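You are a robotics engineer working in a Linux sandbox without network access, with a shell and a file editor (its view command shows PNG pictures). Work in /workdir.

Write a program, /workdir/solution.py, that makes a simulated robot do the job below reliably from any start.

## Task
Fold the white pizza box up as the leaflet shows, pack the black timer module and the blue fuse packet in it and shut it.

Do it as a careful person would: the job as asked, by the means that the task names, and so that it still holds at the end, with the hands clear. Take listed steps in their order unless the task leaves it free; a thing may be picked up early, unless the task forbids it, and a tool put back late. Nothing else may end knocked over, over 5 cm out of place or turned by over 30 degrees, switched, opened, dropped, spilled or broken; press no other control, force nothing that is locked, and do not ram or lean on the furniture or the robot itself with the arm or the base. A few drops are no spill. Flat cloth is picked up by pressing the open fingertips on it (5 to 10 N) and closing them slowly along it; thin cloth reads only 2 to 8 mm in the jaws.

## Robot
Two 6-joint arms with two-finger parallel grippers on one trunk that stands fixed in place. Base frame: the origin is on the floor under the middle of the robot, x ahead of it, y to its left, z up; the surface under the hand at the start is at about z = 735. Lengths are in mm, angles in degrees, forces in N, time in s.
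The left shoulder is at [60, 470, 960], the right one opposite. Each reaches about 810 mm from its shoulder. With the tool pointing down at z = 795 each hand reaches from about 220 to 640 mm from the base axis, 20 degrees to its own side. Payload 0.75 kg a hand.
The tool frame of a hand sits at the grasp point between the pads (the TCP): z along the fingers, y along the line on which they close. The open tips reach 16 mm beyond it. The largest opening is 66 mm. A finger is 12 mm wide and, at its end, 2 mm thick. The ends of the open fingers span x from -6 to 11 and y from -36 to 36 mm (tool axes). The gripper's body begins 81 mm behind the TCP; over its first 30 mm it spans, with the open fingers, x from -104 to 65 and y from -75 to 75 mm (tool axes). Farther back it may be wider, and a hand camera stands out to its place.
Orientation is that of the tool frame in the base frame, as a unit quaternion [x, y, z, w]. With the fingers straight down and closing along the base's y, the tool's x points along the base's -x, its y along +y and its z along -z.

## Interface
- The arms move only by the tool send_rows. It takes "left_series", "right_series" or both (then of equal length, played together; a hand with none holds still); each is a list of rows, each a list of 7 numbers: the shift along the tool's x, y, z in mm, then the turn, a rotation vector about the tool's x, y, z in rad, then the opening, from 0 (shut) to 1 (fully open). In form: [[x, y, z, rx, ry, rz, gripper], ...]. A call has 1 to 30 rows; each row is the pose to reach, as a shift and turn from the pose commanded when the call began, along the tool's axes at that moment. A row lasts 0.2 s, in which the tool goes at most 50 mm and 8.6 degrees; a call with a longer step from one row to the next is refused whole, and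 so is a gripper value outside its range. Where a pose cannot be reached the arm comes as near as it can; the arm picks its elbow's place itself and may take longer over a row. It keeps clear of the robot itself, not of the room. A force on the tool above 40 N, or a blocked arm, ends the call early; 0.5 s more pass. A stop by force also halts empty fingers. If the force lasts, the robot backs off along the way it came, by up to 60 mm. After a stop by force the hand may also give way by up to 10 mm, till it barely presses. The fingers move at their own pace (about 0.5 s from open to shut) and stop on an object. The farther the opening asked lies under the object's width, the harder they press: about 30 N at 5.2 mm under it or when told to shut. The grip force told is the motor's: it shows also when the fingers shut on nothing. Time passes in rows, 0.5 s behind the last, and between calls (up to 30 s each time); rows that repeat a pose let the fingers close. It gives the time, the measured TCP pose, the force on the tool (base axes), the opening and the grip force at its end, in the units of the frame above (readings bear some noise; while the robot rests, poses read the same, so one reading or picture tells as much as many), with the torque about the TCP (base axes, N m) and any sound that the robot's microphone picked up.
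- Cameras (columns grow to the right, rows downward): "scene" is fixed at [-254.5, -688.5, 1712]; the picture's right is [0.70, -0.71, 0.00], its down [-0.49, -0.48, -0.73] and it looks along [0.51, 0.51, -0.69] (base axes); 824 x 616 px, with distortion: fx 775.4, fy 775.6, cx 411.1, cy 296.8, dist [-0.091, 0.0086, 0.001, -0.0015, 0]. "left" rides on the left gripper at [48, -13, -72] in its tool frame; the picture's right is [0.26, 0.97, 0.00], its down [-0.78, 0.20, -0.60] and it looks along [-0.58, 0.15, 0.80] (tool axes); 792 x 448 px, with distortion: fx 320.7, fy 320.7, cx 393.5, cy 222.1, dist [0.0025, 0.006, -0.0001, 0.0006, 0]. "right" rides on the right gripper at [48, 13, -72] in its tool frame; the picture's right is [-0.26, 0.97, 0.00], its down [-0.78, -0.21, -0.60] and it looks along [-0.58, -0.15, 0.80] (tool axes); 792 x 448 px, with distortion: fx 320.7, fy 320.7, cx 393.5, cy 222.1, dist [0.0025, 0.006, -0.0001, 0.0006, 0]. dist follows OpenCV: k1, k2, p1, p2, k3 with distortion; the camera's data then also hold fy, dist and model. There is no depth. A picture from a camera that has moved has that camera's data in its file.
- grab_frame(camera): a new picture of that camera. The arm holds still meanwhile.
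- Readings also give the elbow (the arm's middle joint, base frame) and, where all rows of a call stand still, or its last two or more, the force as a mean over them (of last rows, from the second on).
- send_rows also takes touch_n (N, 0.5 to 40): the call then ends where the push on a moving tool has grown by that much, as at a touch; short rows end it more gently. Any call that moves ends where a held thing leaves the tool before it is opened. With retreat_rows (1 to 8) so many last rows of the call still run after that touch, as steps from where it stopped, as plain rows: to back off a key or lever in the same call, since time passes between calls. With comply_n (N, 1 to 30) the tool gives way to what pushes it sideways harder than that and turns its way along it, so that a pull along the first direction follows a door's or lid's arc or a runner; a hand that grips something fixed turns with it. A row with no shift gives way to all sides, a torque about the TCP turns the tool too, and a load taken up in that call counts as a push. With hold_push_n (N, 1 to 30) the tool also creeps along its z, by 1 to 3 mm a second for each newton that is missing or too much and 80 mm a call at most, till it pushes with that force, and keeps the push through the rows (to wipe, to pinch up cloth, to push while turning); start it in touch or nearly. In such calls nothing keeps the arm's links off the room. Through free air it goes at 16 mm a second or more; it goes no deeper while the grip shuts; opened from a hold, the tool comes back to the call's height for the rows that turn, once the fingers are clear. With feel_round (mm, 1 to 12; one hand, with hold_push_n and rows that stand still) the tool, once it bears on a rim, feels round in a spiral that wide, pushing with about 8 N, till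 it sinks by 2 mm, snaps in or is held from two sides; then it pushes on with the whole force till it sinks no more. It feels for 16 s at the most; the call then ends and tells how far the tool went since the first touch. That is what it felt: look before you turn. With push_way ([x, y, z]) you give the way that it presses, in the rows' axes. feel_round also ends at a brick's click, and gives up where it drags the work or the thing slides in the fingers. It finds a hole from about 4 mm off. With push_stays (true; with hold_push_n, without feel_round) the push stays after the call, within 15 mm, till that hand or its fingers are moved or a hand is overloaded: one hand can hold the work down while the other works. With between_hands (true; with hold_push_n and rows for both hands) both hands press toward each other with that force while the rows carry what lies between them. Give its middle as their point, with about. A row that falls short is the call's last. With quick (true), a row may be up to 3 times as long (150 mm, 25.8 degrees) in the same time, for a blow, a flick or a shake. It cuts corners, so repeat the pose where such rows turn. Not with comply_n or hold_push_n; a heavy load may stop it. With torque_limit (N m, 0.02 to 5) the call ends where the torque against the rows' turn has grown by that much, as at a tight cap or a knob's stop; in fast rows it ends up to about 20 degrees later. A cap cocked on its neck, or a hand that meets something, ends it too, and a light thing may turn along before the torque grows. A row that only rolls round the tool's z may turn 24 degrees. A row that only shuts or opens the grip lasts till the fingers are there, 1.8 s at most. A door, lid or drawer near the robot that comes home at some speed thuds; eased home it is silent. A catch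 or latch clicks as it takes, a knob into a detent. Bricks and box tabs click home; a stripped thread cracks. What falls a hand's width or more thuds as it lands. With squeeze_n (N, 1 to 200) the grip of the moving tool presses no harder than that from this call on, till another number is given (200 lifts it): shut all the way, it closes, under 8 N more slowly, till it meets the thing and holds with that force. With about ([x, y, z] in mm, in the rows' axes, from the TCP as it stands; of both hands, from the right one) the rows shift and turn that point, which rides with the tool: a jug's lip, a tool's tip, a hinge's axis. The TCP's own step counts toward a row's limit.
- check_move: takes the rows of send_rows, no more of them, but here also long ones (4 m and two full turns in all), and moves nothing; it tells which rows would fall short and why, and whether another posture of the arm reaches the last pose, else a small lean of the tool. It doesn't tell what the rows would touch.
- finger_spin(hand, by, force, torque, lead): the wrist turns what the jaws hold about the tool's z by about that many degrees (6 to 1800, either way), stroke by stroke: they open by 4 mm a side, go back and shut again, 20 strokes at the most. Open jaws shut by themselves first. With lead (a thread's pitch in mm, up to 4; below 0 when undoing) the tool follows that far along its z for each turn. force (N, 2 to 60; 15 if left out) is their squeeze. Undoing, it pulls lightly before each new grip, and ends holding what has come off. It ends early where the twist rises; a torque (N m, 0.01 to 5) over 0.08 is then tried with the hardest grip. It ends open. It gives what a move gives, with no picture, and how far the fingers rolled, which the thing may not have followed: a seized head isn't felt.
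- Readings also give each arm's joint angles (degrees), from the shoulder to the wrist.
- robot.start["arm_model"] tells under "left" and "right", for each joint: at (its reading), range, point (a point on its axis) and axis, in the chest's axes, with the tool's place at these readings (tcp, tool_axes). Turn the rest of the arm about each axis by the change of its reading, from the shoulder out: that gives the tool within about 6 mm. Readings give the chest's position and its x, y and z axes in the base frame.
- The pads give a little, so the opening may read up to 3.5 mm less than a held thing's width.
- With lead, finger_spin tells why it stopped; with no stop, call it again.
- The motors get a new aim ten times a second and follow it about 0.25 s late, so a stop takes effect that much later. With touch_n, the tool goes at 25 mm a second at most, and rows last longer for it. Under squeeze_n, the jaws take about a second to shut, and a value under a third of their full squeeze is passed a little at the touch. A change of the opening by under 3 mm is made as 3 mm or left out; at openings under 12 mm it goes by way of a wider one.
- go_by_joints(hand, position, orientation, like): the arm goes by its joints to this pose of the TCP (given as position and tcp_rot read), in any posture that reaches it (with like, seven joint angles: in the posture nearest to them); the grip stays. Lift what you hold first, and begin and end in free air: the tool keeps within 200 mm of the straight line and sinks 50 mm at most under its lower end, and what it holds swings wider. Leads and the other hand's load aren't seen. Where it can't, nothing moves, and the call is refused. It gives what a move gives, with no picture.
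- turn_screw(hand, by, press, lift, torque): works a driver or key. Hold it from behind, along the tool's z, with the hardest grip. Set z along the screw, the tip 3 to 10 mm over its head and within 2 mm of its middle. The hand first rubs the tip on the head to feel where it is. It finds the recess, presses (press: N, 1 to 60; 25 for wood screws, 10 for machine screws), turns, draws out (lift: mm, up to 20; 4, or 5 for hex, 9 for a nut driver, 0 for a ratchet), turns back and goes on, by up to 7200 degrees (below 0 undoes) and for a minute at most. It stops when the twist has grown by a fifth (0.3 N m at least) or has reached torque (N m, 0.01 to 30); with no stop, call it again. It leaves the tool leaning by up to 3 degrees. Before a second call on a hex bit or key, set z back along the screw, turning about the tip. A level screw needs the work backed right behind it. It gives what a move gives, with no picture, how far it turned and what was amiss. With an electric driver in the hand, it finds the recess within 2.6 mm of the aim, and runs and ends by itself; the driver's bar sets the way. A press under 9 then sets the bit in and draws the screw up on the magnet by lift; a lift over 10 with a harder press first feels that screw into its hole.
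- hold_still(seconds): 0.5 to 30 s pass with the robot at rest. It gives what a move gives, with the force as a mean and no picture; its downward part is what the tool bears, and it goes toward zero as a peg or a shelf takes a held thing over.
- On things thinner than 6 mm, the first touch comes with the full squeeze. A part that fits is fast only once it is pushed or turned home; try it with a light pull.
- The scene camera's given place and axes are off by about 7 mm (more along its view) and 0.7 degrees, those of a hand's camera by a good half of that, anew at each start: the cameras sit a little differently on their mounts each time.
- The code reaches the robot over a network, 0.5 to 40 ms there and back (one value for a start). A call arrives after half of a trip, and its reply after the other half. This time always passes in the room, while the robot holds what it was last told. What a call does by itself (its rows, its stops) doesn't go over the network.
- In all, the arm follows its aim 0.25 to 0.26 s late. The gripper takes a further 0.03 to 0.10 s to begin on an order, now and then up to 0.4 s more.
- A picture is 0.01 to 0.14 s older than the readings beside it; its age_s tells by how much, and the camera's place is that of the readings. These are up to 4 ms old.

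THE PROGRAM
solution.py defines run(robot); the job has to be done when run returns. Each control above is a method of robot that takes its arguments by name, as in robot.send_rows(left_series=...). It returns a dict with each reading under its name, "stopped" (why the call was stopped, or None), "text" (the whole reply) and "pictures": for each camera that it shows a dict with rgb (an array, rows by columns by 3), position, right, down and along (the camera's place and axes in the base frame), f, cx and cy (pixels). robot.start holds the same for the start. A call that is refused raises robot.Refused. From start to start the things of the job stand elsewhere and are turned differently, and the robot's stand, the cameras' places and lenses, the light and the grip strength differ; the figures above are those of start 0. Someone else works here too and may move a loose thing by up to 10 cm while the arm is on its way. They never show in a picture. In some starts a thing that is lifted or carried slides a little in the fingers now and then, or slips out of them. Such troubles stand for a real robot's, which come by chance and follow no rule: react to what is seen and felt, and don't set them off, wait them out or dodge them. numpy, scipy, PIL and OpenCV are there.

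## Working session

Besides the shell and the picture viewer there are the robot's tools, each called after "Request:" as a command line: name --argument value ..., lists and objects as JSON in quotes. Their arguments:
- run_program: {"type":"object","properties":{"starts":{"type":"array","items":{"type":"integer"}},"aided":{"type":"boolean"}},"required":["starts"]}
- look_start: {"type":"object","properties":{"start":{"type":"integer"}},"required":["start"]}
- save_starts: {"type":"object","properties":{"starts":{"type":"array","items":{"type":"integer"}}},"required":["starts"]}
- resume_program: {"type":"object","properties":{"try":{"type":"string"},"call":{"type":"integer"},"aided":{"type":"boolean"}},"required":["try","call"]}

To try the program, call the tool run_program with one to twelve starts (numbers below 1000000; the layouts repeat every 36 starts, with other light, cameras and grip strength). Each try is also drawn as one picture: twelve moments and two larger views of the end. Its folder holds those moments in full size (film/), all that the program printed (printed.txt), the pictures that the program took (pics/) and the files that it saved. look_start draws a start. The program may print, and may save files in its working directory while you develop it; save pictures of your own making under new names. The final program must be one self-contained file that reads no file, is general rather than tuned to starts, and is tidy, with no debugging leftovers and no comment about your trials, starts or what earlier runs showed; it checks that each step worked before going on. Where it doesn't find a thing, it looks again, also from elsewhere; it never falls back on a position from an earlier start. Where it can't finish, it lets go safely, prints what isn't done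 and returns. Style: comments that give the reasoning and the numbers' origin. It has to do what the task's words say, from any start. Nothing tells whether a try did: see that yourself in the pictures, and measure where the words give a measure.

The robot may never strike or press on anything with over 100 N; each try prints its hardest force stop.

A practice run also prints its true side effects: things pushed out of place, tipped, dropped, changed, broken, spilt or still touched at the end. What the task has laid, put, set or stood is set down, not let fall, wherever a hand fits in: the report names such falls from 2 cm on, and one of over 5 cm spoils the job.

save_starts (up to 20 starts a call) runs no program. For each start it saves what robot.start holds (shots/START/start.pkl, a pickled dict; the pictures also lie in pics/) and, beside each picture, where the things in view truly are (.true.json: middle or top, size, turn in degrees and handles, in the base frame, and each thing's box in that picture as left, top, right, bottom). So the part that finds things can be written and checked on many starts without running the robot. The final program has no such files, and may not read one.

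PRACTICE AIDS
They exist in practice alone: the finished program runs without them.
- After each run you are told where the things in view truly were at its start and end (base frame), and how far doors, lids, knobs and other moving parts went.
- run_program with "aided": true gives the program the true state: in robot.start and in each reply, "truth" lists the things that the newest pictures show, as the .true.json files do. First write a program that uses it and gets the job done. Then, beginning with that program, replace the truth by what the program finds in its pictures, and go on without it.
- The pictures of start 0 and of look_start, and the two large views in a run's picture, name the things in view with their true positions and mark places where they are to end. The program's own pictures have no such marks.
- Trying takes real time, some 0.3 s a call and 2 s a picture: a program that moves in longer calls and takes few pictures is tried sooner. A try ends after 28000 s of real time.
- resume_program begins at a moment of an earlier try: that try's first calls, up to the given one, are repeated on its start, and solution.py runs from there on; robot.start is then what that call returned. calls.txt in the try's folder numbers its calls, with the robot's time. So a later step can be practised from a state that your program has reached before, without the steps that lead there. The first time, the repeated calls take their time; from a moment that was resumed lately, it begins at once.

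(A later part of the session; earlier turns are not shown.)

Request:
run_program --starts '[325,328,331,334,337,340,343,346,349,352,355,358]'

```text
start 325: the program ran to its end; ended at 1483 s after 642 calls; force stops 0; side effects: none; picture: runs/074_start325/film.png
truly, at the start (base frame, mm): white pizza box middle [453.0, 61.0, 736.0], turned -22.0 degrees; black timer module middle [431.0, -232.0, 752.0], turned -93.0 degrees; white pizza box inside top [453.0, 62.0, 738.0], turned -22.0 degrees; blue fuse packet middle [351.0, -227.0, 752.0], turned -93.0 degrees; white pizza box left side middle [347.0, 102.0, 736.0], turned to 0.0 degrees (shut 90.0, open 0.0); white pizza box left front ear middle [316.0, 23.0, 736.0], turned to -0.0 degrees (shut 90.0, open 0.0); white pizza box front wall middle [422.0, -17.0, 736.0], turned to -0.0 degrees (shut 90.0, open 0.0); white pizza box left back ear middle [378.0, 179.0, 736.0], turned to 0.0 degrees (shut 90.0, open 0.0); white pizza box wall top middle [413.0, -40.0, 736.0], turned to -0.0 degrees (shut 90.0, open 0.0); small goods board middle [386.0, -229.0, 739.0], turned -93.0 degrees; white pizza box inner wall middle [404.0, -63.0, 736.0], turned to 0.0 degrees (shut 90.0, open 0.0); white pizza box back wall middle [483.0, 138.0, 736.0], turned to -0.0 degrees (shut 90.0, open 0.0); white pizza box left lid wing middle [417.0, 251.0, 736.0], turned to 0.0 degrees (shut 90.0, open 0.0); white pizza box right side middle [558.0, 19.0, 736.0], turned to 0.0 degrees (shut 90.0, open 0.0); white pizza box lid middle [512.0, 211.0, 736.0], turned to -0.0 degrees (shut 90.0, open 0.0); white pizza box right front ear middle [526.0, -60.0, 736.0], turned to -0.0 degrees (shut 90.0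, open 0.0)
truly, at the end (base frame, mm): white pizza box middle [359.0, -39.0, 736.0], turned -2.0 degrees; white pizza box inside top [359.0, -37.0, 738.0], turned -2.0 degrees; white pizza box wall top middle [357.0, -98.0, 780.0], turned to 82.3 degrees (shut 90.0, open 0.0); white pizza box front wall middle [357.0, -101.0, 758.0], turned to 89.4 degrees (shut 90.0, open 0.0); white pizza box inner wall middle [357.0, -94.0, 759.0], turned to 96.7 degrees (shut 90.0, open 0.0); white pizza box lid middle [359.0, -32.0, 776.0], turned to 95.6 degrees (shut 90.0, open 0.0); white pizza box lid flap middle [357.0, -89.0, 756.0], turned to 84.0 degrees (shut 90.0, open 0.0); white pizza box left lid wing middle [274.0, -32.0, 760.0], turned to 96.6 degrees (shut 90.0, open 0.0); white pizza box left side middle [267.0, -36.0, 758.0], turned to 89.7 degrees (shut 90.0, open 0.0); white pizza box left back ear middle [293.0, 21.0, 758.0], turned to 89.4 degrees (shut 90.0, open 0.0); small goods board middle [386.0, -229.0, 739.0], turned -93.0 degrees; white pizza box back wall middle [360.0, 23.0, 758.0], turned to 87.7 degrees (shut 90.0, open 0.0); white pizza box right lid wing middle [444.0, -36.0, 760.0], turned to 95.6 degrees (shut 90.0, open 0.0); white pizza box right side middle [450.0, -42.0, 758.0], turned to 89.7 degrees (shut 90.0, open 0.0)
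truly, parts that move: white pizza box left side turns from 90 (shut) to 0 (open) degrees: 0 at the start, 0 to 143.2 on the way, 89.7 at the end; white pizza box left front ear turns from 90 (shut) to 0 (open) degrees: -0 at the start, -20.4 to 145.9 on the way, 89.5 at the end; white pizza box front wall turns from 90 (shut) to 0 (open) degrees: -0 at the start, -0.1 to 91.5 on the way, 89.4 at the end; white pizza box left back ear turns from 90 (shut) to 0 (open) degrees: 0 at the start, -20.3 to 152.8 on the way, 89.4 at the end; white pizza box wall top turns from 90 (shut) to 0 (open) degrees: -0 at the start, -0 to 82.5 on the way, 82.3 at the end; white pizza box inner wall turns from 90 (shut) to 0 (open) degrees: 0 at the start, 0 to 122.7 on the way, 96.7 at the end; white pizza box back wall turns from 90 (shut) to 0 (open) degrees: -0 at the start, -4.3 to 90.7 on the way, 87.7 at the end; white pizza box left lid wing turns from 90 (shut) to 0 (open) degrees: 0 at the start, 0 to 163.1 on the way, 96.6 at the end
Next: lift side-
Next: lift side+
Next: fold side-
Next: fold side+
Next: ear front ear+
Next: ear front ear-
Next: ear back ear-
Next: ear back ear+
Next: tip front
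Next: roll front
Next: tip flap
Next: fold flap
Next: tip wing-
Next: tip wing+
Next: fold wing+
Next: fold wing+
Next: fold wing-
Next: ear back ear-
Next: raise back
Next: pack timer module
That went wrong: stopped in row 14 (right hand): the held thing left the tool; the commanded pose is now the measured one
Next: pack timer module
Next: pack fuse packet
Next: shut lid
The box is folded, packed and shut.

start 328: the program ran to its end; ended at 1156 s after 506 calls; force stops 0; side effects: none; picture: runs/074_start328/film.png
truly, at the start (base frame, mm): white pizza box middle [447.0, 57.0, 736.0], turned 179.0 degrees; black timer module middle [353.0, -288.0, 752.0], turned 92.0 degrees; white pizza box inside top [447.0, 55.0, 738.0], turned 179.0 degrees; blue fuse packet middle [433.0, -285.0, 752.0], turned 92.0 degrees; small goods board middle [398.0, -286.0, 739.0], turned 92.0 degrees; white pizza box right side middle [334.0, 58.0, 736.0], turned to 0.0 degrees (shut 90.0, open 0.0); white pizza box right front ear middle [336.0, 144.0, 736.0], turned to -0.0 degrees (shut 90.0, open 0.0); yellow towel middle [609.0, -437.0, 759.0], its own corners [[627.0, -353.0, 738.0], [683.0, -443.0, 740.0], [641.0, -587.0, 748.0], [632.0, -372.0, 775.0]], 24% lying open; white pizza box right back ear middle [333.0, -24.0, 736.0], turned to 0.0 degrees (shut 90.0, open 0.0); white pizza box lid flap middle [444.0, -178.0, 736.0], turned to 0.0 degrees (shut 90.0, open 0.0); white pizza box front wall middle [449.0, 140.0, 736.0], turned to -0.0 degrees (shut 90.0, open 0.0); white pizza box wall top middle [449.0, 165.0, 736.0], turned to -0.0 degrees (shut 90.0, open 0.0); white pizza box back wall middle [446.0, -27.0, 736.0], turned to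 -0.0 degrees (shut 90.0, open 0.0); white pizza box inner wall middle [449.0, 189.0, 736.0], turned to 0.0 degrees (shut 90.0, open 0.0); white pizza box right lid wing middle [342.0, -105.0, 736.0], turned to 0.0 degrees (shut 90.0, open 0.0); white pizza box lid middle [445.0, -105.0, 736.0], turned to -0.0 degrees (shut 90.0, open 0.0)
truly, at the end (base frame, mm): white pizza box middle [346.0, -60.0, 736.0], turned 18.0 degrees; white pizza box inside top [345.0, -59.0, 738.0], turned 18.0 degrees; white pizza box wall top middle [364.0, -116.0, 780.0], turned to 79.8 degrees (shut 90.0, open 0.0); white pizza box lid middle [344.0, -54.0, 776.0], turned to 95.9 degrees (shut 90.0, open 0.0); white pizza box inner wall middle [363.0, -112.0, 760.0], turned to 99.1 degrees (shut 90.0, open 0.0); white pizza box front wall middle [365.0, -119.0, 758.0], turned to 89.4 degrees (shut 90.0, open 0.0); white pizza box lid flap middle [362.0, -108.0, 756.0], turned to 83.7 degrees (shut 90.0, open 0.0); white pizza box left lid wing middle [263.0, -82.0, 760.0], turned to 97.0 degrees (shut 90.0, open 0.0); white pizza box left side middle [259.0, -89.0, 758.0], turned to 89.7 degrees (shut 90.0, open 0.0); white pizza box right lid wing middle [424.0, -28.0, 761.0], turned to 99.0 degrees (shut 90.0, open 0.0); white pizza box right side middle [433.0, -31.0, 758.0], turned to 89.7 degrees (shut 90.0, open 0.0); white pizza box back wall middle [326.0, -1.0, 758.0], turned to 87.4 degrees (shut 90.0, open 0.0); small goods board middle [398.0, -286.0, 739.0], turned 92.0 degrees; yellow towel middle [609.0, -437.0, 759.0], its own corners [[627.0, -353.0, 738.0], [683.0, -443.0, 740.0], [641.0, -587.0, 748.0], [632.0, -372.0, 775.0]], 24% lying open
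truly, parts that move: white pizza box right side turns from 90 (shut) to 0 (open) degrees: 0 at the start, 0 to 138.4 on the way, 89.7 at the end; white pizza box right front ear turns from 90 (shut) to 0 (open) degrees: -0 at the start, -9.3 to 145.9 on the way, 89.5 at the end; white pizza box right back ear turns from 90 (shut) to 0 (open) degrees: 0 at the start, -9.2 to 153.2 on the way, 89.6 at the end; white pizza box lid flap turns from 90 (shut) to 0 (open) degrees: 0 at the start, 0 to 107.8 on the way, 83.7 at the end; white pizza box front wall turns from 90 (shut) to 0 (open) degrees: -0 at the start, -0.4 to 92.1 on the way, 89.4 at the end; white pizza box wall top turns from 90 (shut) to 0 (open) degrees: -0 at the start, -0.1 to 79.9 on the way, 79.8 at the end; white pizza box back wall turns from 90 (shut) to 0 (open) degrees: -0 at the start, -1.6 to 90.6 on the way, 87.4 at the end; white pizza box inner wall turns from 90 (shut) to 0 (open) degrees: 0 at the start, 0 to 121.3 on the way, 99.1 at the end
Next: lift side+
Next: lift side-
Next: fold side+
Next: fold side-
Next: ear front ear-
Next: ear front ear+
Next: ear back ear+
Next: ear back ear-
Next: tip front
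Next: roll front
Next: tip flap
Next: fold flap
Next: tip wing+
Next: tip wing-
Next: fold wing-
Next: fold wing+
Next: raise back
Next: pack timer module
Next: pack fuse packet
Next: shut lid
The box is folded, packed and shut.

start 331: the program ran to its end; ended at 1258 s after 559 calls; force stops 0; side effects: none; picture: runs/074_start331/film.png
truly, at the start (base frame, mm): white pizza box middle [406.0, 50.0, 736.0], turned 15.0 degrees; black timer module middle [494.0, -220.0, 752.0], turned -84.0 degrees; white pizza box inside top [405.0, 52.0, 738.0], turned 15.0 degrees; blue fuse packet middle [414.0, -229.0, 752.0], turned -84.0 degrees; small goods board middle [449.0, -225.0, 739.0], turned -84.0 degrees; yellow towel middle [609.0, -437.0, 759.0], its own corners [[627.0, -353.0, 738.0], [683.0, -443.0, 740.0], [641.0, -587.0, 748.0], [632.0, -372.0, 775.0]], 24% lying open; white pizza box left back ear middle [275.0, 101.0, 736.0], turned to 0.0 degrees (shut 90.0, open 0.0); white pizza box left side middle [296.0, 21.0, 736.0], turned to 0.0 degrees (shut 90.0, open 0.0); white pizza box left lid wing middle [265.0, 182.0, 736.0], turned to 0.0 degrees (shut 90.0, open 0.0); white pizza box back wall middle [384.0, 131.0, 736.0], turned to -0.0 degrees (shut 90.0, open 0.0); white pizza box left front ear middle [318.0, -61.0, 736.0], turned to -0.0 degrees (shut 90.0, open 0.0); white pizza box lid middle [365.0, 206.0, 736.0], turned to -0.0 degrees (shut 90.0, open 0.0); white pizza box inner wall middle [440.0, -78.0, 736.0], turned to 0.0 degrees (shut 90.0, open 0.0); white pizza box front wall middle [427.0, -30.0, 736.0], turned to -0.0 degrees (shut 90.0, open 0.0); white pizza box wall top middle [433.0, -55.0,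 736.0], turned to -0.0 degrees (shut 90.0, open 0.0); white pizza box lid flap middle [346.0, 277.0, 736.0], turned to 0.0 degrees (shut 90.0, open 0.0)
truly, at the end (base frame, mm): white pizza box inside top [368.0, -38.0, 738.0], turned -1.0 degrees; white pizza box wall top middle [367.0, -98.0, 780.0], turned to 85.5 degrees (shut 90.0, open 0.0); white pizza box front wall middle [367.0, -101.0, 758.0], turned to 89.3 degrees (shut 90.0, open 0.0); white pizza box inner wall middle [367.0, -94.0, 759.0], turned to 93.6 degrees (shut 90.0, open 0.0); white pizza box lid middle [368.0, -32.0, 776.0], turned to 96.0 degrees (shut 90.0, open 0.0); white pizza box lid flap middle [367.0, -90.0, 756.0], turned to 83.6 degrees (shut 90.0, open 0.0); white pizza box left lid wing middle [281.0, -33.0, 760.0], turned to 91.1 degrees (shut 90.0, open 0.0); white pizza box left side middle [276.0, -38.0, 758.0], turned to 89.8 degrees (shut 90.0, open 0.0); white pizza box right lid wing middle [453.0, -35.0, 760.0], turned to 97.3 degrees (shut 90.0, open 0.0); white pizza box right side middle [460.0, -41.0, 758.0], turned to 89.7 degrees (shut 90.0, open 0.0); white pizza box back wall middle [369.0, 23.0, 758.0], turned to 87.4 degrees (shut 90.0, open 0.0); small goods board middle [449.0, -225.0, 739.0], turned -84.0 degrees; box leaflet middle [755.0, 100.0, 868.0], turned -97.0 degrees; yellow towel middle [609.0, -437.0, 759.0], its own corners [[627.0, -353.0, 738.0], [683.0, -443.0, 740.0], [641.0, -587.0, 748.0], [632.0, -372.0, 775.0]], 24% lying open
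truly, parts that move: white pizza box left back ear turns from 90 (shut) to 0 (open) degrees: 0 at the start, -21.3 to 152.8 on the way, 89.8 at the end; white pizza box left side turns from 90 (shut) to 0 (open) degrees: 0 at the start, 0 to 143.6 on the way, 89.8 at the end; white pizza box left lid wing turns from 90 (shut) to 0 (open) degrees: 0 at the start, 0 to 156.7 on the way, 91.1 at the end; white pizza box back wall turns from 90 (shut) to 0 (open) degrees: -0 at the start, -3.7 to 90.6 on the way, 87.4 at the end; white pizza box left front ear turns from 90 (shut) to 0 (open) degrees: -0 at the start, -21.3 to 145.8 on the way, 89.5 at the end; white pizza box lid turns from 90 (shut) to 0 (open) degrees: -0 at the start, -0.1 to 96 on the way, 96 at the end; white pizza box inner wall turns from 90 (shut) to 0 (open) degrees: 0 at the start, 0 to 110 on the way, 93.6 at the end; white pizza box front wall turns from 90 (shut) to 0 (open) degrees: -0 at the start, -0.1 to 91.2 on the way, 89.3 at the end
Next: lift side-
Next: lift side+
Next: fold side-
Next: fold side+
Next: ear front ear+
Next: ear front ear-
Next: ear back ear-
Next: ear back ear+
Next: tip front
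Next: roll front
Next: tip flap
Next: fold flap
Next: tip wing-
Next: tip wing+
Next: fold wing+
Next: fold wing-
Next: raise back
Next: pack timer module
Next: pack fuse packet
Next: shut lid
The box is folded, packed and shut.

start 334: the program ran to its end; ended at 1398 s after 617 calls; force stops 0; side effects: none; picture: runs/074_start334/film.png
truly, at the start (base frame, mm): white pizza box middle [377.0, 115.0, 736.0], turned -13.0 degrees; black timer module middle [384.0, -226.0, 752.0], turned -32.0 degrees; white pizza box inside top [377.0, 116.0, 738.0], turned -13.0 degrees; blue fuse packet middle [342.0, -294.0, 752.0], turned -32.0 degrees; white pizza box back wall middle [396.0, 196.0, 736.0], turned to -0.0 degrees (shut 90.0, open 0.0); white pizza box right side middle [487.0, 89.0, 736.0], turned to 0.0 degrees (shut 90.0, open 0.0); small goods board middle [360.0, -264.0, 739.0], turned -32.0 degrees; white pizza box front wall middle [358.0, 33.0, 736.0], turned to -0.0 degrees (shut 90.0, open 0.0); white pizza box right back ear middle [505.0, 170.0, 736.0], turned to 0.0 degrees (shut 90.0, open 0.0); white pizza box wall top middle [352.0, 9.0, 736.0], turned to -0.0 degrees (shut 90.0, open 0.0); white pizza box left side middle [267.0, 140.0, 736.0], turned to 0.0 degrees (shut 90.0, open 0.0); white pizza box right front ear middle [468.0, 6.0, 736.0], turned to -0.0 degrees (shut 90.0, open 0.0); white pizza box lid middle [413.0, 272.0, 736.0], turned to -0.0 degrees (shut 90.0, open 0.0); white pizza box left back ear middle [285.0, 220.0, 736.0], turned to 0.0 degrees (shut 90.0, open 0.0); white pizza box inner wall middle [347.0, -15.0, 736.0], turned to 0.0 degrees (shut 90.0, open 0.0); white pizza box right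 lid wing middle [514.0, 251.0, 736.0], turned to 0.0 degrees (shut 90.0, open 0.0)
truly, at the end (base frame, mm): white pizza box middle [368.0, -23.0, 736.0], turned -1.0 degrees; white pizza box inside top [368.0, -21.0, 738.0], turned -1.0 degrees; white pizza box wall top middle [368.0, -81.0, 780.0], turned to 80.8 degrees (shut 90.0, open 0.0); white pizza box front wall middle [368.0, -85.0, 758.0], turned to 89.4 degrees (shut 90.0, open 0.0); white pizza box inner wall middle [368.0, -78.0, 759.0], turned to 98.1 degrees (shut 90.0, open 0.0); white pizza box back wall middle [369.0, 40.0, 758.0], turned to 87.3 degrees (shut 90.0, open 0.0); white pizza box lid middle [369.0, -16.0, 776.0], turned to 96.0 degrees (shut 90.0, open 0.0); white pizza box lid flap middle [368.0, -73.0, 756.0], turned to 83.5 degrees (shut 90.0, open 0.0); white pizza box left back ear middle [302.0, 36.0, 758.0], turned to 89.6 degrees (shut 90.0, open 0.0); white pizza box left lid wing middle [284.0, -17.0, 760.0], turned to 97.6 degrees (shut 90.0, open 0.0); white pizza box left side middle [277.0, -22.0, 758.0], turned to 89.7 degrees (shut 90.0, open 0.0); white pizza box right lid wing middle [455.0, -18.0, 760.0], turned to 90.8 degrees (shut 90.0, open 0.0); small goods board middle [360.0, -264.0, 739.0], turned -32.0 degrees; white pizza box right side middle [460.0, -24.0, 758.0], turned to 89.7 degrees (shut 90.0, open 0.0); box leaflet middle [759.0, 49.0, 868.0], turned -87.0 degrees; yellow towel middle [559.0, -387.0, 759.0], its own corners [[577.0, -303.0, 738.0], [633.0, -393.0, 740.0], [591.0, -537.0, 748.0], [582.0, -322.0, 775.0]], 24% lying open
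truly, parts that move: white pizza box back wall turns from 90 (shut) to 0 (open) degrees: -0 at the start, -1.1 to 90.6 on the way, 87.3 at the end; white pizza box right side turns from 90 (shut) to 0 (open) degrees: 0 at the start, 0 to 137.6 on the way, 89.7 at the end; white pizza box front wall turns from 90 (shut) to 0 (open) degrees: -0 at the start, -0.1 to 92.1 on the way, 89.4 at the end; white pizza box right back ear turns from 90 (shut) to 0 (open) degrees: 0 at the start, -7.7 to 152.3 on the way, 89.6 at the end; white pizza box wall top turns from 90 (shut) to 0 (open) degrees: -0 at the start, -0 to 81 on the way, 80.8 at the end; white pizza box left side turns from 90 (shut) to 0 (open) degrees: 0 at the start, 0 to 141.8 on the way, 89.7 at the end; white pizza box right front ear turns from 90 (shut) to 0 (open) degrees: -0 at the start, -7.7 to 146.8 on the way, 89.5 at the end; white pizza box lid turns from 90 (shut) to 0 (open) degrees: -0 at the start, -0.3 to 96 on the way, 96 at the end
Next: lift side-
Next: lift side-
Next: lift side+
Next: fold side-
Next: fold side+
Next: ear front ear+
Next: ear front ear-
Next: ear back ear-
Next: ear back ear+
Next: tip front
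Next: roll front
Next: tip flap
Next: fold flap
Next: tip wing-
Next: tip wing+
Next: fold wing+
Next: fold wing-
Next: raise back
Next: pack timer module
Next: pack fuse packet
Next: shut lid
The box is folded, packed and shut.

start 337: the program ran to its end; ended at 1802 s after 787 calls; force stops 0; side effects: none; picture: runs/074_start337/film.png
truly, at the start (base frame, mm): white pizza box middle [461.0, 6.0, 736.0], turned 14.0 degrees; black timer module middle [300.0, -239.0, 752.0], turned 64.0 degrees; white pizza box inside top [461.0, 8.0, 738.0], turned 14.0 degrees; blue fuse packet middle [372.0, -274.0, 752.0], turned 64.0 degrees; small goods board middle [340.0, -259.0, 739.0], turned 64.0 degrees; yellow towel middle [559.0, -387.0, 759.0], its own corners [[577.0, -303.0, 738.0], [633.0, -393.0, 740.0], [591.0, -537.0, 748.0], [582.0, -322.0, 775.0]], 24% lying open; white pizza box left back ear middle [331.0, 58.0, 736.0], turned to 0.0 degrees (shut 90.0, open 0.0); white pizza box left lid wing middle [321.0, 140.0, 736.0], turned to 0.0 degrees (shut 90.0, open 0.0); white pizza box left side middle [351.0, -22.0, 736.0], turned to 0.0 degrees (shut 90.0, open 0.0); white pizza box left front ear middle [373.0, -104.0, 736.0], turned to -0.0 degrees (shut 90.0, open 0.0); white pizza box inner wall middle [494.0, -122.0, 736.0], turned to 0.0 degrees (shut 90.0, open 0.0); white pizza box back wall middle [441.0, 87.0, 736.0], turned to -0.0 degrees (shut 90.0, open 0.0); white pizza box lid middle [421.0, 163.0, 736.0], turned to -0.0 degrees (shut 90.0, open 0.0); white pizza box wall top middle [488.0, -98.0, 736.0], turned to -0.0 degrees (shut 90.0, open 0.0); white pizza box front wall middle [482.0, -74.0, 736.0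], turned to -0.0 degrees (shut 90.0, open 0.0); white pizza box lid flap middle [403.0, 234.0, 736.0], turned to 0.0 degrees (shut 90.0, open 0.0)
truly, at the end (base frame, mm): white pizza box middle [365.0, -5.0, 736.0], turned -142.0 degrees; white pizza box inside top [366.0, -7.0, 738.0], turned -142.0 degrees; white pizza box wall top middle [329.0, 40.0, 780.0], turned to 90.4 degrees (shut 90.0, open 0.0); white pizza box front wall middle [327.0, 43.0, 758.0], turned to 89.3 degrees (shut 90.0, open 0.0); white pizza box inner wall middle [331.0, 37.0, 758.0], turned to 88.7 degrees (shut 90.0, open 0.0); white pizza box lid flap middle [334.0, 34.0, 756.0], turned to 83.5 degrees (shut 90.0, open 0.0); white pizza box lid middle [369.0, -11.0, 776.0], turned to 96.0 degrees (shut 90.0, open 0.0); white pizza box left side middle [437.0, 51.0, 758.0], turned to 89.8 degrees (shut 90.0, open 0.0); white pizza box left lid wing middle [435.0, 43.0, 760.0], turned to 98.1 degrees (shut 90.0, open 0.0); white pizza box left back ear middle [454.0, -10.0, 758.0], turned to 89.4 degrees (shut 90.0, open 0.0); white pizza box right back ear middle [349.0, -93.0, 758.0], turned to 89.4 degrees (shut 90.0, open 0.0); white pizza box back wall middle [404.0, -55.0, 758.0], turned to 87.3 degrees (shut 90.0, open 0.0); white pizza box right lid wing middle [301.0, -63.0, 760.0], turned to 95.3 degrees (shut 90.0, open 0.0); white pizza box right side middle [293.0, -62.0, 758.0], turned to 89.8 degrees (shut 90.0, open 0.0); small goods board middle [340.0, -259.0, 739.0], turned 64.0 degrees; box leaflet middle [737.0, 101.0, 868.0], turned -85.0 degrees
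truly, parts that move: white pizza box left back ear turns from 90 (shut) to 0 (open) degrees: 0 at the start, -13.4 to 151.7 on the way, 89.4 at the end; white pizza box left lid wing turns from 90 (shut) to 0 (open) degrees: 0 at the start, 0 to 166 on the way, 98.1 at the end; white pizza box left side turns from 90 (shut) to 0 (open) degrees: 0 at the start, -0.1 to 140.4 on the way, 89.8 at the end; white pizza box left front ear turns from 90 (shut) to 0 (open) degrees: -0 at the start, -13.4 to 145.5 on the way, 89.5 at the end; white pizza box inner wall turns from 90 (shut) to 0 (open) degrees: 0 at the start, 0 to 115.2 on the way, 88.7 at the end; white pizza box back wall turns from 90 (shut) to 0 (open) degrees: -0 at the start, -2.4 to 90.3 on the way, 87.3 at the end; white pizza box lid turns from 90 (shut) to 0 (open) degrees: -0 at the start, -0.1 to 96 on the way, 96 at the end; white pizza box wall top turns from 90 (shut) to 0 (open) degrees: -0 at the start, -0 to 96.2 on the way, 90.4 at the end
Next: lift side-
Next: lift side+
Next: fold side-
Next: fold side+
Next: ear front ear+
Next: ear front ear-
Next: ear back ear-
Next: ear back ear+
Next: tip front
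Next: roll front
Next: roll front
Next: roll front
Next: tip flap
Next: fold flap
Next: tip wing-
Next: tip wing+
Next: fold wing+
Next: fold wing-
Next: roll front
Next: roll front
Next: raise back
Next: pack timer module
Next: pack fuse packet
That went wrong: the fuse packet is no longer where it was
Next: pack fuse packet
Next: shut lid
The box is folded, packed and shut.

start 340: the program ran to its end; ended at 1233 s after 542 calls; force stops 0; side effects: none; picture: runs/074_start340/film.png
truly, at the start (base frame, mm): white pizza box middle [471.0, 52.0, 736.0], turned -25.0 degrees; black timer module middle [366.0, -232.0, 752.0], turned 95.0 degrees; white pizza box inside top [472.0, 54.0, 738.0], turned -25.0 degrees; blue fuse packet middle [446.0, -226.0, 752.0], turned 95.0 degrees; small goods board middle [411.0, -229.0, 739.0], turned 95.0 degrees; white pizza box left front ear middle [333.0, 22.0, 736.0], turned to -0.0 degrees (shut 90.0, open 0.0); white pizza box left side middle [368.0, 99.0, 736.0], turned to 0.0 degrees (shut 90.0, open 0.0); white pizza box left back ear middle [403.0, 174.0, 736.0], turned to 0.0 degrees (shut 90.0, open 0.0); white pizza box inner wall middle [416.0, -68.0, 736.0], turned to 0.0 degrees (shut 90.0, open 0.0); white pizza box front wall middle [436.0, -24.0, 736.0], turned to -0.0 degrees (shut 90.0, open 0.0); white pizza box wall top middle [426.0, -46.0, 736.0], turned to -0.0 degrees (shut 90.0, open 0.0); white pizza box back wall middle [506.0, 128.0, 736.0], turned to -0.0 degrees (shut 90.0, open 0.0); white pizza box left lid wing middle [446.0, 244.0, 736.0], turned to 0.0 degrees (shut 90.0, open 0.0); white pizza box lid middle [539.0, 199.0, 736.0], turned to -0.0 degrees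 (shut 90.0, open 0.0); white pizza box right side middle [574.0, 5.0, 736.0], turned to 0.0 degrees (shut 90.0, open 0.0)
truly, at the end (base frame, mm): white pizza box inside top [363.0, -35.0, 738.0], turned -1.0 degrees; white pizza box wall top middle [363.0, -95.0, 780.0], turned to 79.7 degrees (shut 90.0, open 0.0); white pizza box lid middle [363.0, -30.0, 777.0], turned to 95.6 degrees (shut 90.0, open 0.0); white pizza box inner wall middle [363.0, -91.0, 760.0], turned to 99.2 degrees (shut 90.0, open 0.0); white pizza box front wall middle [363.0, -98.0, 758.0], turned to 89.4 degrees (shut 90.0, open 0.0); white pizza box lid flap middle [363.0, -87.0, 756.0], turned to 84.0 degrees (shut 90.0, open 0.0); white pizza box left lid wing middle [277.0, -30.0, 761.0], turned to 91.5 degrees (shut 90.0, open 0.0); white pizza box left side middle [272.0, -35.0, 758.0], turned to 90.8 degrees (shut 90.0, open 0.0); white pizza box right lid wing middle [449.0, -32.0, 761.0], turned to 96.7 degrees (shut 90.0, open 0.0); white pizza box right side middle [455.0, -38.0, 758.0], turned to 89.7 degrees (shut 90.0, open 0.0); white pizza box back wall middle [364.0, 26.0, 758.0], turned to 87.3 degrees (shut 90.0, open 0.0); small goods board middle [411.0, -229.0, 739.0], turned 95.0 degrees
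truly, parts that move: white pizza box left front ear turns from 90 (shut) to 0 (open) degrees: -0 at the start, -14.8 to 146.2 on the way, 89.6 at the end; white pizza box left side turns from 90 (shut) to 0 (open) degrees: 0 at the start, 0 to 141.4 on the way, 90.8 at the end; white pizza box left back ear turns from 90 (shut) to 0 (open) degrees: 0 at the start, -14.8 to 152.2 on the way, 89.9 at the end; white pizza box inner wall turns from 90 (shut) to 0 (open) degrees: 0 at the start, -0.2 to 120.7 on the way, 99.2 at the end; white pizza box front wall turns from 90 (shut) to 0 (open) degrees: -0 at the start, -0.1 to 91.9 on the way, 89.4 at the end; white pizza box wall top turns from 90 (shut) to 0 (open) degrees: -0 at the start, -0.1 to 79.8 on the way, 79.7 at the end; white pizza box back wall turns from 90 (shut) to 0 (open) degrees: -0 at the start, -1.2 to 90.6 on the way, 87.3 at the end; white pizza box left lid wing turns from 90 (shut) to 0 (open) degrees: 0 at the start, 0 to 156.1 on the way, 91.5 at the end
Next: lift side-
Next: lift side+
Next: fold side-
Next: fold side+
Next: ear front ear+
Next: ear front ear-
Next: ear back ear-
Next: ear back ear+
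Next: tip front
Next: roll front
Next: tip flap
Next: fold flap
Next: tip wing-
Next: tip wing+
Next: fold wing+
Next: fold wing-
Next: raise back
Next: pack timer module
Next: pack fuse packet
Next: shut lid
The box is folded, packed and shut.

start 343: the program ran to its end; ended at 1233 s after 535 calls; force stops 0; side effects: none; picture: runs/074_start343/film.png
truly, at the start (base frame, mm): white pizza box middle [473.0, 16.0, 736.0], turned -1.0 degrees; black timer module middle [518.0, -222.0, 752.0], turned -96.0 degrees; white pizza box inside top [473.0, 18.0, 738.0], turned -1.0 degrees; blue fuse packet middle [439.0, -213.0, 752.0], turned -96.0 degrees; white pizza box left back ear middle [361.0, 100.0, 736.0], turned to 0.0 degrees (shut 90.0, open 0.0); white pizza box left side middle [359.0, 18.0, 736.0], turned to 0.0 degrees (shut 90.0, open 0.0); white pizza box left lid wing middle [373.0, 182.0, 736.0], turned to 0.0 degrees (shut 90.0, open 0.0); white pizza box back wall middle [474.0, 99.0, 736.0], turned to -0.0 degrees (shut 90.0, open 0.0); white pizza box left front ear middle [358.0, -67.0, 736.0], turned to -0.0 degrees (shut 90.0, open 0.0); white pizza box lid middle [475.0, 177.0, 736.0], turned to -0.0 degrees (shut 90.0, open 0.0); small goods board middle [473.0, -217.0, 739.0], turned -96.0 degrees; white pizza box front wall middle [471.0, -67.0, 736.0], turned to -0.0 degrees (shut 90.0, open 0.0); white pizza box inner wall middle [470.0, -117.0, 736.0], turned to 0.0 degrees (shut 90.0, open 0.0); white pizza box wall top middle [471.0, -92.0, 736.0], turned to -0.0 degrees (shut 90.0, open 0.0); white pizza box lid flap middle [477.0, 251.0, 736.0], turned to 0.0 degrees (shut 90.0, open 0.0); white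 pizza box right back ear middle [587.0, 97.0, 736.0], turned to 0.0 degrees (shut 90.0, open 0.0)
truly, at the end (base frame, mm): white pizza box inside top [383.0, -38.0, 738.0], turned -1.0 degrees; white pizza box wall top middle [382.0, -98.0, 780.0], turned to 84.0 degrees (shut 90.0, open 0.0); white pizza box front wall middle [382.0, -102.0, 758.0], turned to 89.3 degrees (shut 90.0, open 0.0); white pizza box inner wall middle [382.0, -95.0, 759.0], turned to 95.0 degrees (shut 90.0, open 0.0); white pizza box lid middle [383.0, -33.0, 776.0], turned to 96.0 degrees (shut 90.0, open 0.0); white pizza box lid flap middle [382.0, -90.0, 756.0], turned to 83.5 degrees (shut 90.0, open 0.0); white pizza box left lid wing middle [296.0, -34.0, 760.0], turned to 92.8 degrees (shut 90.0, open 0.0); white pizza box left side middle [291.0, -39.0, 758.0], turned to 91.0 degrees (shut 90.0, open 0.0); white pizza box right lid wing middle [468.0, -35.0, 760.0], turned to 96.7 degrees (shut 90.0, open 0.0); white pizza box right side middle [474.0, -41.0, 758.0], turned to 89.7 degrees (shut 90.0, open 0.0); white pizza box back wall middle [383.0, 23.0, 758.0], turned to 87.3 degrees (shut 90.0, open 0.0); small goods board middle [473.0, -218.0, 739.0], turned -96.0 degrees; box leaflet middle [747.0, 83.0, 868.0], turned -92.0 degrees; yellow towel middle [609.0, -437.0, 759.0], its own corners [[627.0, -353.0, 738.0], [683.0, -443.0, 740.0], [641.0, -587.0, 748.0], [632.0, -372.0, 775.0]], 24% lying open
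truly, parts that move: white pizza box left back ear turns from 90 (shut) to 0 (open) degrees: 0 at the start, -19.6 to 152.1 on the way, 89.5 at the end; white pizza box left side turns from 90 (shut) to 0 (open) degrees: 0 at the start, 0 to 143 on the way, 91 at the end; white pizza box left lid wing turns from 90 (shut) to 0 (open) degrees: 0 at the start, 0 to 159.6 on the way, 92.8 at the end; white pizza box back wall turns from 90 (shut) to 0 (open) degrees: -0 at the start, -2.1 to 90.6 on the way, 87.3 at the end; white pizza box left front ear turns from 90 (shut) to 0 (open) degrees: -0 at the start, -19.7 to 146.4 on the way, 89.6 at the end; white pizza box lid turns from 90 (shut) to 0 (open) degrees: -0 at the start, -0.1 to 96 on the way, 96 at the end; white pizza box front wall turns from 90 (shut) to 0 (open) degrees: -0 at the start, -0.1 to 91.4 on the way, 89.3 at the end; white pizza box inner wall turns from 90 (shut) to 0 (open) degrees: 0 at the start, 0 to 110.4 on the way, 95 at the end
Next: lift side-
Next: lift side+
Next: fold side-
Next: fold side+
Next: ear front ear+
Next: ear front ear-
Next: ear back ear-
Next: ear back ear+
Next: tip front
Next: roll front
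Next: tip flap
Next: fold flap
Next: tip wing-
Next: tip wing+
Next: fold wing+
Next: fold wing-
Next: raise back
Next: pack timer module
Next: pack fuse packet
Next: shut lid
The box is folded, packed and shut.

start 346: the program ran to its end; ended at 1217 s after 542 calls; force stops 0; side effects: none; picture: runs/074_start346/film.png
truly, at the start (base frame, mm): white pizza box middle [461.0, 88.0, 736.0], turned -13.0 degrees; black timer module middle [484.0, -227.0, 752.0], turned -48.0 degrees; white pizza box inside top [462.0, 90.0, 738.0], turned -13.0 degrees; blue fuse packet middle [425.0, -281.0, 752.0], turned -48.0 degrees; white pizza box left side middle [351.0, 114.0, 736.0], turned to 0.0 degrees (shut 90.0, open 0.0); white pizza box left front ear middle [332.0, 30.0, 736.0], turned to -0.0 degrees (shut 90.0, open 0.0); white pizza box left back ear middle [370.0, 194.0, 736.0], turned to 0.0 degrees (shut 90.0, open 0.0); white pizza box front wall middle [443.0, 7.0, 736.0], turned to -0.0 degrees (shut 90.0, open 0.0); white pizza box wall top middle [437.0, -17.0, 736.0], turned to -0.0 degrees (shut 90.0, open 0.0); white pizza box back wall middle [480.0, 169.0, 736.0], turned to -0.0 degrees (shut 90.0, open 0.0); white pizza box inner wall middle [432.0, -41.0, 736.0], turned to 0.0 degrees (shut 90.0, open 0.0); white pizza box left lid wing middle [398.0, 271.0, 736.0], turned to 0.0 degrees (shut 90.0, open 0.0); small goods board middle [451.0, -257.0, 739.0], turned -48.0 degrees; white pizza box lid middle [498.0, 245.0, 736.0], turned to -0.0 degrees (shut 90.0, open 0.0); white pizza box right side middle [572.0, 63.0, 736.0], turned to 0.0 degrees (shut 90.0, open 0.0); white pizza box right front ear middle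 [552.0, -20.0, 736.0], turned to -0.0 degrees (shut 90.0, open 0.0)
truly, at the end (base frame, mm): white pizza box inside top [383.0, -37.0, 738.0], turned 0.0 degrees; white pizza box wall top middle [382.0, -97.0, 780.0], turned to 84.3 degrees (shut 90.0, open 0.0); white pizza box front wall middle [382.0, -100.0, 758.0], turned to 89.3 degrees (shut 90.0, open 0.0); white pizza box inner wall middle [383.0, -93.0, 759.0], turned to 94.8 degrees (shut 90.0, open 0.0); white pizza box lid flap middle [383.0, -89.0, 756.0], turned to 83.4 degrees (shut 90.0, open 0.0); white pizza box lid middle [383.0, -31.0, 776.0], turned to 96.1 degrees (shut 90.0, open 0.0); white pizza box left lid wing middle [296.0, -33.0, 760.0], turned to 89.2 degrees (shut 90.0, open 0.0); white pizza box left side middle [292.0, -38.0, 758.0], turned to 90.8 degrees (shut 90.0, open 0.0); white pizza box right lid wing middle [470.0, -34.0, 760.0], turned to 89.7 degrees (shut 90.0, open 0.0); white pizza box right side middle [475.0, -39.0, 758.0], turned to 89.7 degrees (shut 90.0, open 0.0); white pizza box back wall middle [383.0, 24.0, 758.0], turned to 87.3 degrees (shut 90.0, open 0.0); small goods board middle [451.0, -257.0, 739.0], turned -48.0 degrees; yellow towel middle [659.0, -387.0, 759.0], its own corners [[677.0, -303.0, 738.0], [733.0, -393.0, 740.0], [691.0, -537.0, 748.0], [682.0, -322.0, 775.0]], 24% lying open
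truly, parts that move: white pizza box left side turns from 90 (shut) to 0 (open) degrees: 0 at the start, 0 to 141.2 on the way, 90.8 at the end; white pizza box left front ear turns from 90 (shut) to 0 (open) degrees: -0 at the start, -14.5 to 146.2 on the way, 89.6 at the end; white pizza box left back ear turns from 90 (shut) to 0 (open) degrees: 0 at the start, -14.5 to 153.5 on the way, 89.4 at the end; white pizza box front wall turns from 90 (shut) to 0 (open) degrees: -0 at the start, -2.9 to 91.3 on the way, 89.3 at the end; white pizza box wall top turns from 90 (shut) to 0 (open) degrees: -0 at the start, -0.1 to 84.3 on the way, 84.3 at the end; white pizza box back wall turns from 90 (shut) to 0 (open) degrees: -0 at the start, -2.1 to 90.6 on the way, 87.3 at the end; white pizza box inner wall turns from 90 (shut) to 0 (open) degrees: 0 at the start, -0.1 to 110 on the way, 94.8 at the end; white pizza box left lid wing turns from 90 (shut) to 0 (open) degrees: 0 at the start, 0 to 154.2 on the way, 89.2 at the end
Next: lift side-
Next: lift side+
Next: fold side-
Next: fold side+
Next: ear front ear+
Next: ear front ear-
Next: ear back ear-
Next: ear back ear+
Next: tip front
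Next: roll front
Next: tip flap
Next: fold flap
That went wrong: row 5 (row 5: the arm would meet the robot's body; short by 7.0 mm and 1.0 degrees)
Next: fold flap
Next: tip wing-
Next: tip wing+
Next: fold wing+
Next: fold wing-
Next: raise back
Next: pack timer module
Next: pack fuse packet
Next: shut lid
The box is folded, packed and shut.

start 349: the program ran to its end; ended at 1412 s after 622 calls; force stops 0; side effects: none; picture: runs/074_start349/film.png
truly, at the start (base frame, mm): white pizza box middle [427.0, 66.0, 736.0], turned 5.0 degrees; black timer module middle [414.0, -325.0, 752.0], turned 161.0 degrees; white pizza box inside top [427.0, 67.0, 738.0], turned 5.0 degrees; blue fuse packet middle [440.0, -249.0, 752.0], turned 161.0 degrees; small goods board middle [429.0, -282.0, 739.0], turned 161.0 degrees; yellow towel middle [609.0, -437.0, 759.0], its own corners [[627.0, -353.0, 738.0], [683.0, -443.0, 740.0], [641.0, -587.0, 748.0], [632.0, -372.0, 775.0]], 24% lying open; white pizza box left side middle [314.0, 56.0, 736.0], turned to 0.0 degrees (shut 90.0, open 0.0); white pizza box inner wall middle [438.0, -66.0, 736.0], turned to 0.0 degrees (shut 90.0, open 0.0); white pizza box left back ear middle [308.0, 139.0, 736.0], turned to 0.0 degrees (shut 90.0, open 0.0); white pizza box left front ear middle [321.0, -29.0, 736.0], turned to -0.0 degrees (shut 90.0, open 0.0); white pizza box wall top middle [436.0, -42.0, 736.0], turned to -0.0 degrees (shut 90.0, open 0.0); white pizza box left lid wing middle [311.0, 221.0, 736.0], turned to 0.0 degrees (shut 90.0, open 0.0); white pizza box back wall middle [420.0, 149.0, 736.0], turned to -0.0 degrees (shut 90.0, open 0.0); white pizza box front wall middle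 [434.0, -17.0, 736.0], turned to -0.0 degrees (shut 90.0, open 0.0); white pizza box lid middle [414.0, 226.0, 736.0], turned to -0.0 degrees (shut 90.0, open 0.0); white pizza box right front ear middle [547.0, -10.0, 736.0], turned to -0.0 degrees (shut 90.0, open 0.0)
truly, at the end (base frame, mm): white pizza box middle [404.0, -37.0, 736.0], turned 26.0 degrees; white pizza box inside top [403.0, -35.0, 738.0], turned 26.0 degrees; white pizza box wall top middle [430.0, -89.0, 780.0], turned to 82.0 degrees (shut 90.0, open 0.0); white pizza box lid middle [401.0, -30.0, 778.0], turned to 94.5 degrees (shut 90.0, open 0.0); white pizza box left lid wing middle [324.0, -71.0, 762.0], turned to 92.8 degrees (shut 90.0, open 0.0); white pizza box left side middle [322.0, -77.0, 758.0], turned to 89.9 degrees (shut 90.0, open 0.0); white pizza box inner wall middle [428.0, -86.0, 759.0], turned to 97.0 degrees (shut 90.0, open 0.0); white pizza box lid flap middle [426.0, -82.0, 759.0], turned to 85.1 degrees (shut 90.0, open 0.0); white pizza box front wall middle [431.0, -92.0, 758.0], turned to 89.4 degrees (shut 90.0, open 0.0); white pizza box back wall middle [376.0, 20.0, 758.0], turned to 87.2 degrees (shut 90.0, open 0.0); white pizza box left back ear middle [318.0, -14.0, 758.0], turned to 89.6 degrees (shut 90.0, open 0.0); white pizza box right lid wing middle [478.0, 6.0, 762.0], turned to 96.0 degrees (shut 90.0, open 0.0); white pizza box right side middle [485.0, 4.0, 758.0], turned to 91.8 degrees (shut 90.0, open 0.0); small goods board middle [429.0, -282.0, 739.0], turned 161.0 degrees; box leaflet middle [763.0, -82.0, 868.0], turned -77.0 degrees
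truly, parts that move: white pizza box left side turns from 90 (shut) to 0 (open) degrees: 0 at the start, 0 to 140.1 on the way, 89.9 at the end; white pizza box inner wall turns from 90 (shut) to 0 (open) degrees: 0 at the start, 0 to 112.5 on the way, 97 at the end; white pizza box left back ear turns from 90 (shut) to 0 (open) degrees: 0 at the start, -12.7 to 153.2 on the way, 89.6 at the end; white pizza box left front ear turns from 90 (shut) to 0 (open) degrees: -0 at the start, -12.7 to 146.1 on the way, 89.5 at the end; white pizza box wall top turns from 90 (shut) to 0 (open) degrees: -0 at the start, -0.1 to 82.1 on the way, 82 at the end; white pizza box left lid wing turns from 90 (shut) to 0 (open) degrees: 0 at the start, 0 to 158.2 on the way, 92.8 at the end; white pizza box back wall turns from 90 (shut) to 0 (open) degrees: -0 at the start, -4.5 to 90.7 on the way, 87.2 at the end; white pizza box front wall turns from 90 (shut) to 0 (open) degrees: -0 at the start, -0.1 to 91.6 on the way, 89.4 at the end
Next: lift side-
Next: lift side+
Next: fold side-
Next: fold side+
Next: ear front ear+
Next: ear front ear-
Next: ear back ear-
Next: ear back ear+
Next: tip front
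Next: roll front
Next: tip flap
Next: fold flap
Next: tip wing-
Next: tip wing+
Next: fold wing+
Next: fold wing-
Next: ear back ear+
Next: raise back
Next: pack timer module
Next: pack fuse packet
Next: shut lid
The box is folded, packed and shut.

start 352: the program ran to its end; ended at 1388 s after 606 calls; force stops 0; side effects: none; picture: runs/074_start352/film.png
truly, at the start (base frame, mm): white pizza box middle [387.0, 120.0, 736.0], turned 168.0 degrees; black timer module middle [369.0, -216.0, 752.0], turned 6.0 degrees; white pizza box inside top [387.0, 118.0, 738.0], turned 168.0 degrees; blue fuse packet middle [378.0, -296.0, 752.0], turned 6.0 degrees; small goods board middle [374.0, -261.0, 739.0], turned 6.0 degrees; white pizza box lid flap middle [339.0, -110.0, 736.0], turned to 0.0 degrees (shut 90.0, open 0.0); white pizza box lid middle [354.0, -38.0, 736.0], turned to -0.0 degrees (shut 90.0, open 0.0); white pizza box left lid wing middle [454.0, -62.0, 736.0], turned to 0.0 degrees (shut 90.0, open 0.0); white pizza box back wall middle [370.0, 38.0, 736.0], turned to -0.0 degrees (shut 90.0, open 0.0); white pizza box right back ear middle [260.0, 62.0, 736.0], turned to 0.0 degrees (shut 90.0, open 0.0); white pizza box right side middle [277.0, 143.0, 736.0], turned to 0.0 degrees (shut 90.0, open 0.0); white pizza box right lid wing middle [253.0, -19.0, 736.0], turned to 0.0 degrees (shut 90.0, open 0.0); white pizza box front wall middle [405.0, 201.0, 736.0], turned to -0.0 degrees (shut 90.0, open 0.0); white pizza box left back ear middle [481.0, 16.0, 736.0], turned to 0.0 degrees (shut 90.0, open 0.0); white pizza box left side middle [498.0, 96.0, 736.0], turned to 0.0 degrees (shut 90.0, open 0.0);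 white pizza box right front ear middle [295.0, 227.0, 736.0], turned to -0.0 degrees (shut 90.0, open 0.0)
truly, at the end (base frame, mm): white pizza box middle [396.0, -39.0, 736.0], turned 26.0 degrees; white pizza box inside top [395.0, -37.0, 738.0], turned 26.0 degrees; white pizza box wall top middle [421.0, -91.0, 780.0], turned to 80.8 degrees (shut 90.0, open 0.0); white pizza box left lid wing middle [317.0, -71.0, 761.0], turned to 94.9 degrees (shut 90.0, open 0.0); white pizza box lid middle [393.0, -32.0, 776.0], turned to 95.8 degrees (shut 90.0, open 0.0); white pizza box left side middle [314.0, -78.0, 758.0], turned to 90.4 degrees (shut 90.0, open 0.0); white pizza box inner wall middle [420.0, -88.0, 759.0], turned to 98.1 degrees (shut 90.0, open 0.0); white pizza box front wall middle [423.0, -94.0, 758.0], turned to 89.4 degrees (shut 90.0, open 0.0); white pizza box lid flap middle [418.0, -84.0, 756.0], turned to 83.7 degrees (shut 90.0, open 0.0); white pizza box left back ear middle [310.0, -15.0, 758.0], turned to 89.4 degrees (shut 90.0, open 0.0); white pizza box right front ear middle [479.0, -63.0, 758.0], turned to 89.5 degrees (shut 90.0, open 0.0); white pizza box back wall middle [369.0, 18.0, 758.0], turned to 87.3 degrees (shut 90.0, open 0.0); small goods board middle [374.0, -261.0, 739.0], turned 6.0 degrees; white pizza box right lid wing middle [469.0, 3.0, 761.0], turned to 101.5 degrees (shut 90.0, open 0.0); white pizza box right side middle [479.0, 1.0, 758.0], turned to 89.9 degrees (shut 90.0, open 0.0); yellow towel middle [559.0, -387.0, 759.0], its own corners [[577.0, -303.0, 738.0], [633.0, -393.0, 740.0], [591.0, -537.0, 748.0], [582.0, -322.0, 775.0]], 24% lying open
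truly, parts that move: white pizza box lid flap turns from 90 (shut) to 0 (open) degrees: 0 at the start, -0.1 to 103.2 on the way, 83.7 at the end; white pizza box lid turns from 90 (shut) to 0 (open) degrees: -0 at the start, -0.3 to 95.8 on the way, 95.8 at the end; white pizza box left lid wing turns from 90 (shut) to 0 (open) degrees: 0 at the start, 0 to 162.3 on the way, 94.9 at the end; white pizza box back wall turns from 90 (shut) to 0 (open) degrees: -0 at the start, -2.2 to 90.6 on the way, 87.3 at the end; white pizza box right back ear turns from 90 (shut) to 0 (open) degrees: 0 at the start, -12.8 to 152.5 on the way, 89.4 at the end; white pizza box right side turns from 90 (shut) to 0 (open) degrees: 0 at the start, 0 to 140.2 on the way, 89.9 at the end; white pizza box right lid wing turns from 90 (shut) to 0 (open) degrees: 0 at the start, 0 to 172 on the way, 101.5 at the end; white pizza box front wall turns from 90 (shut) to 0 (open) degrees: -0 at the start, -2.4 to 91.7 on the way, 89.4 at the end
Next: lift side+
Next: lift side-
Next: fold side+
Next: fold side-
Next: ear front ear-
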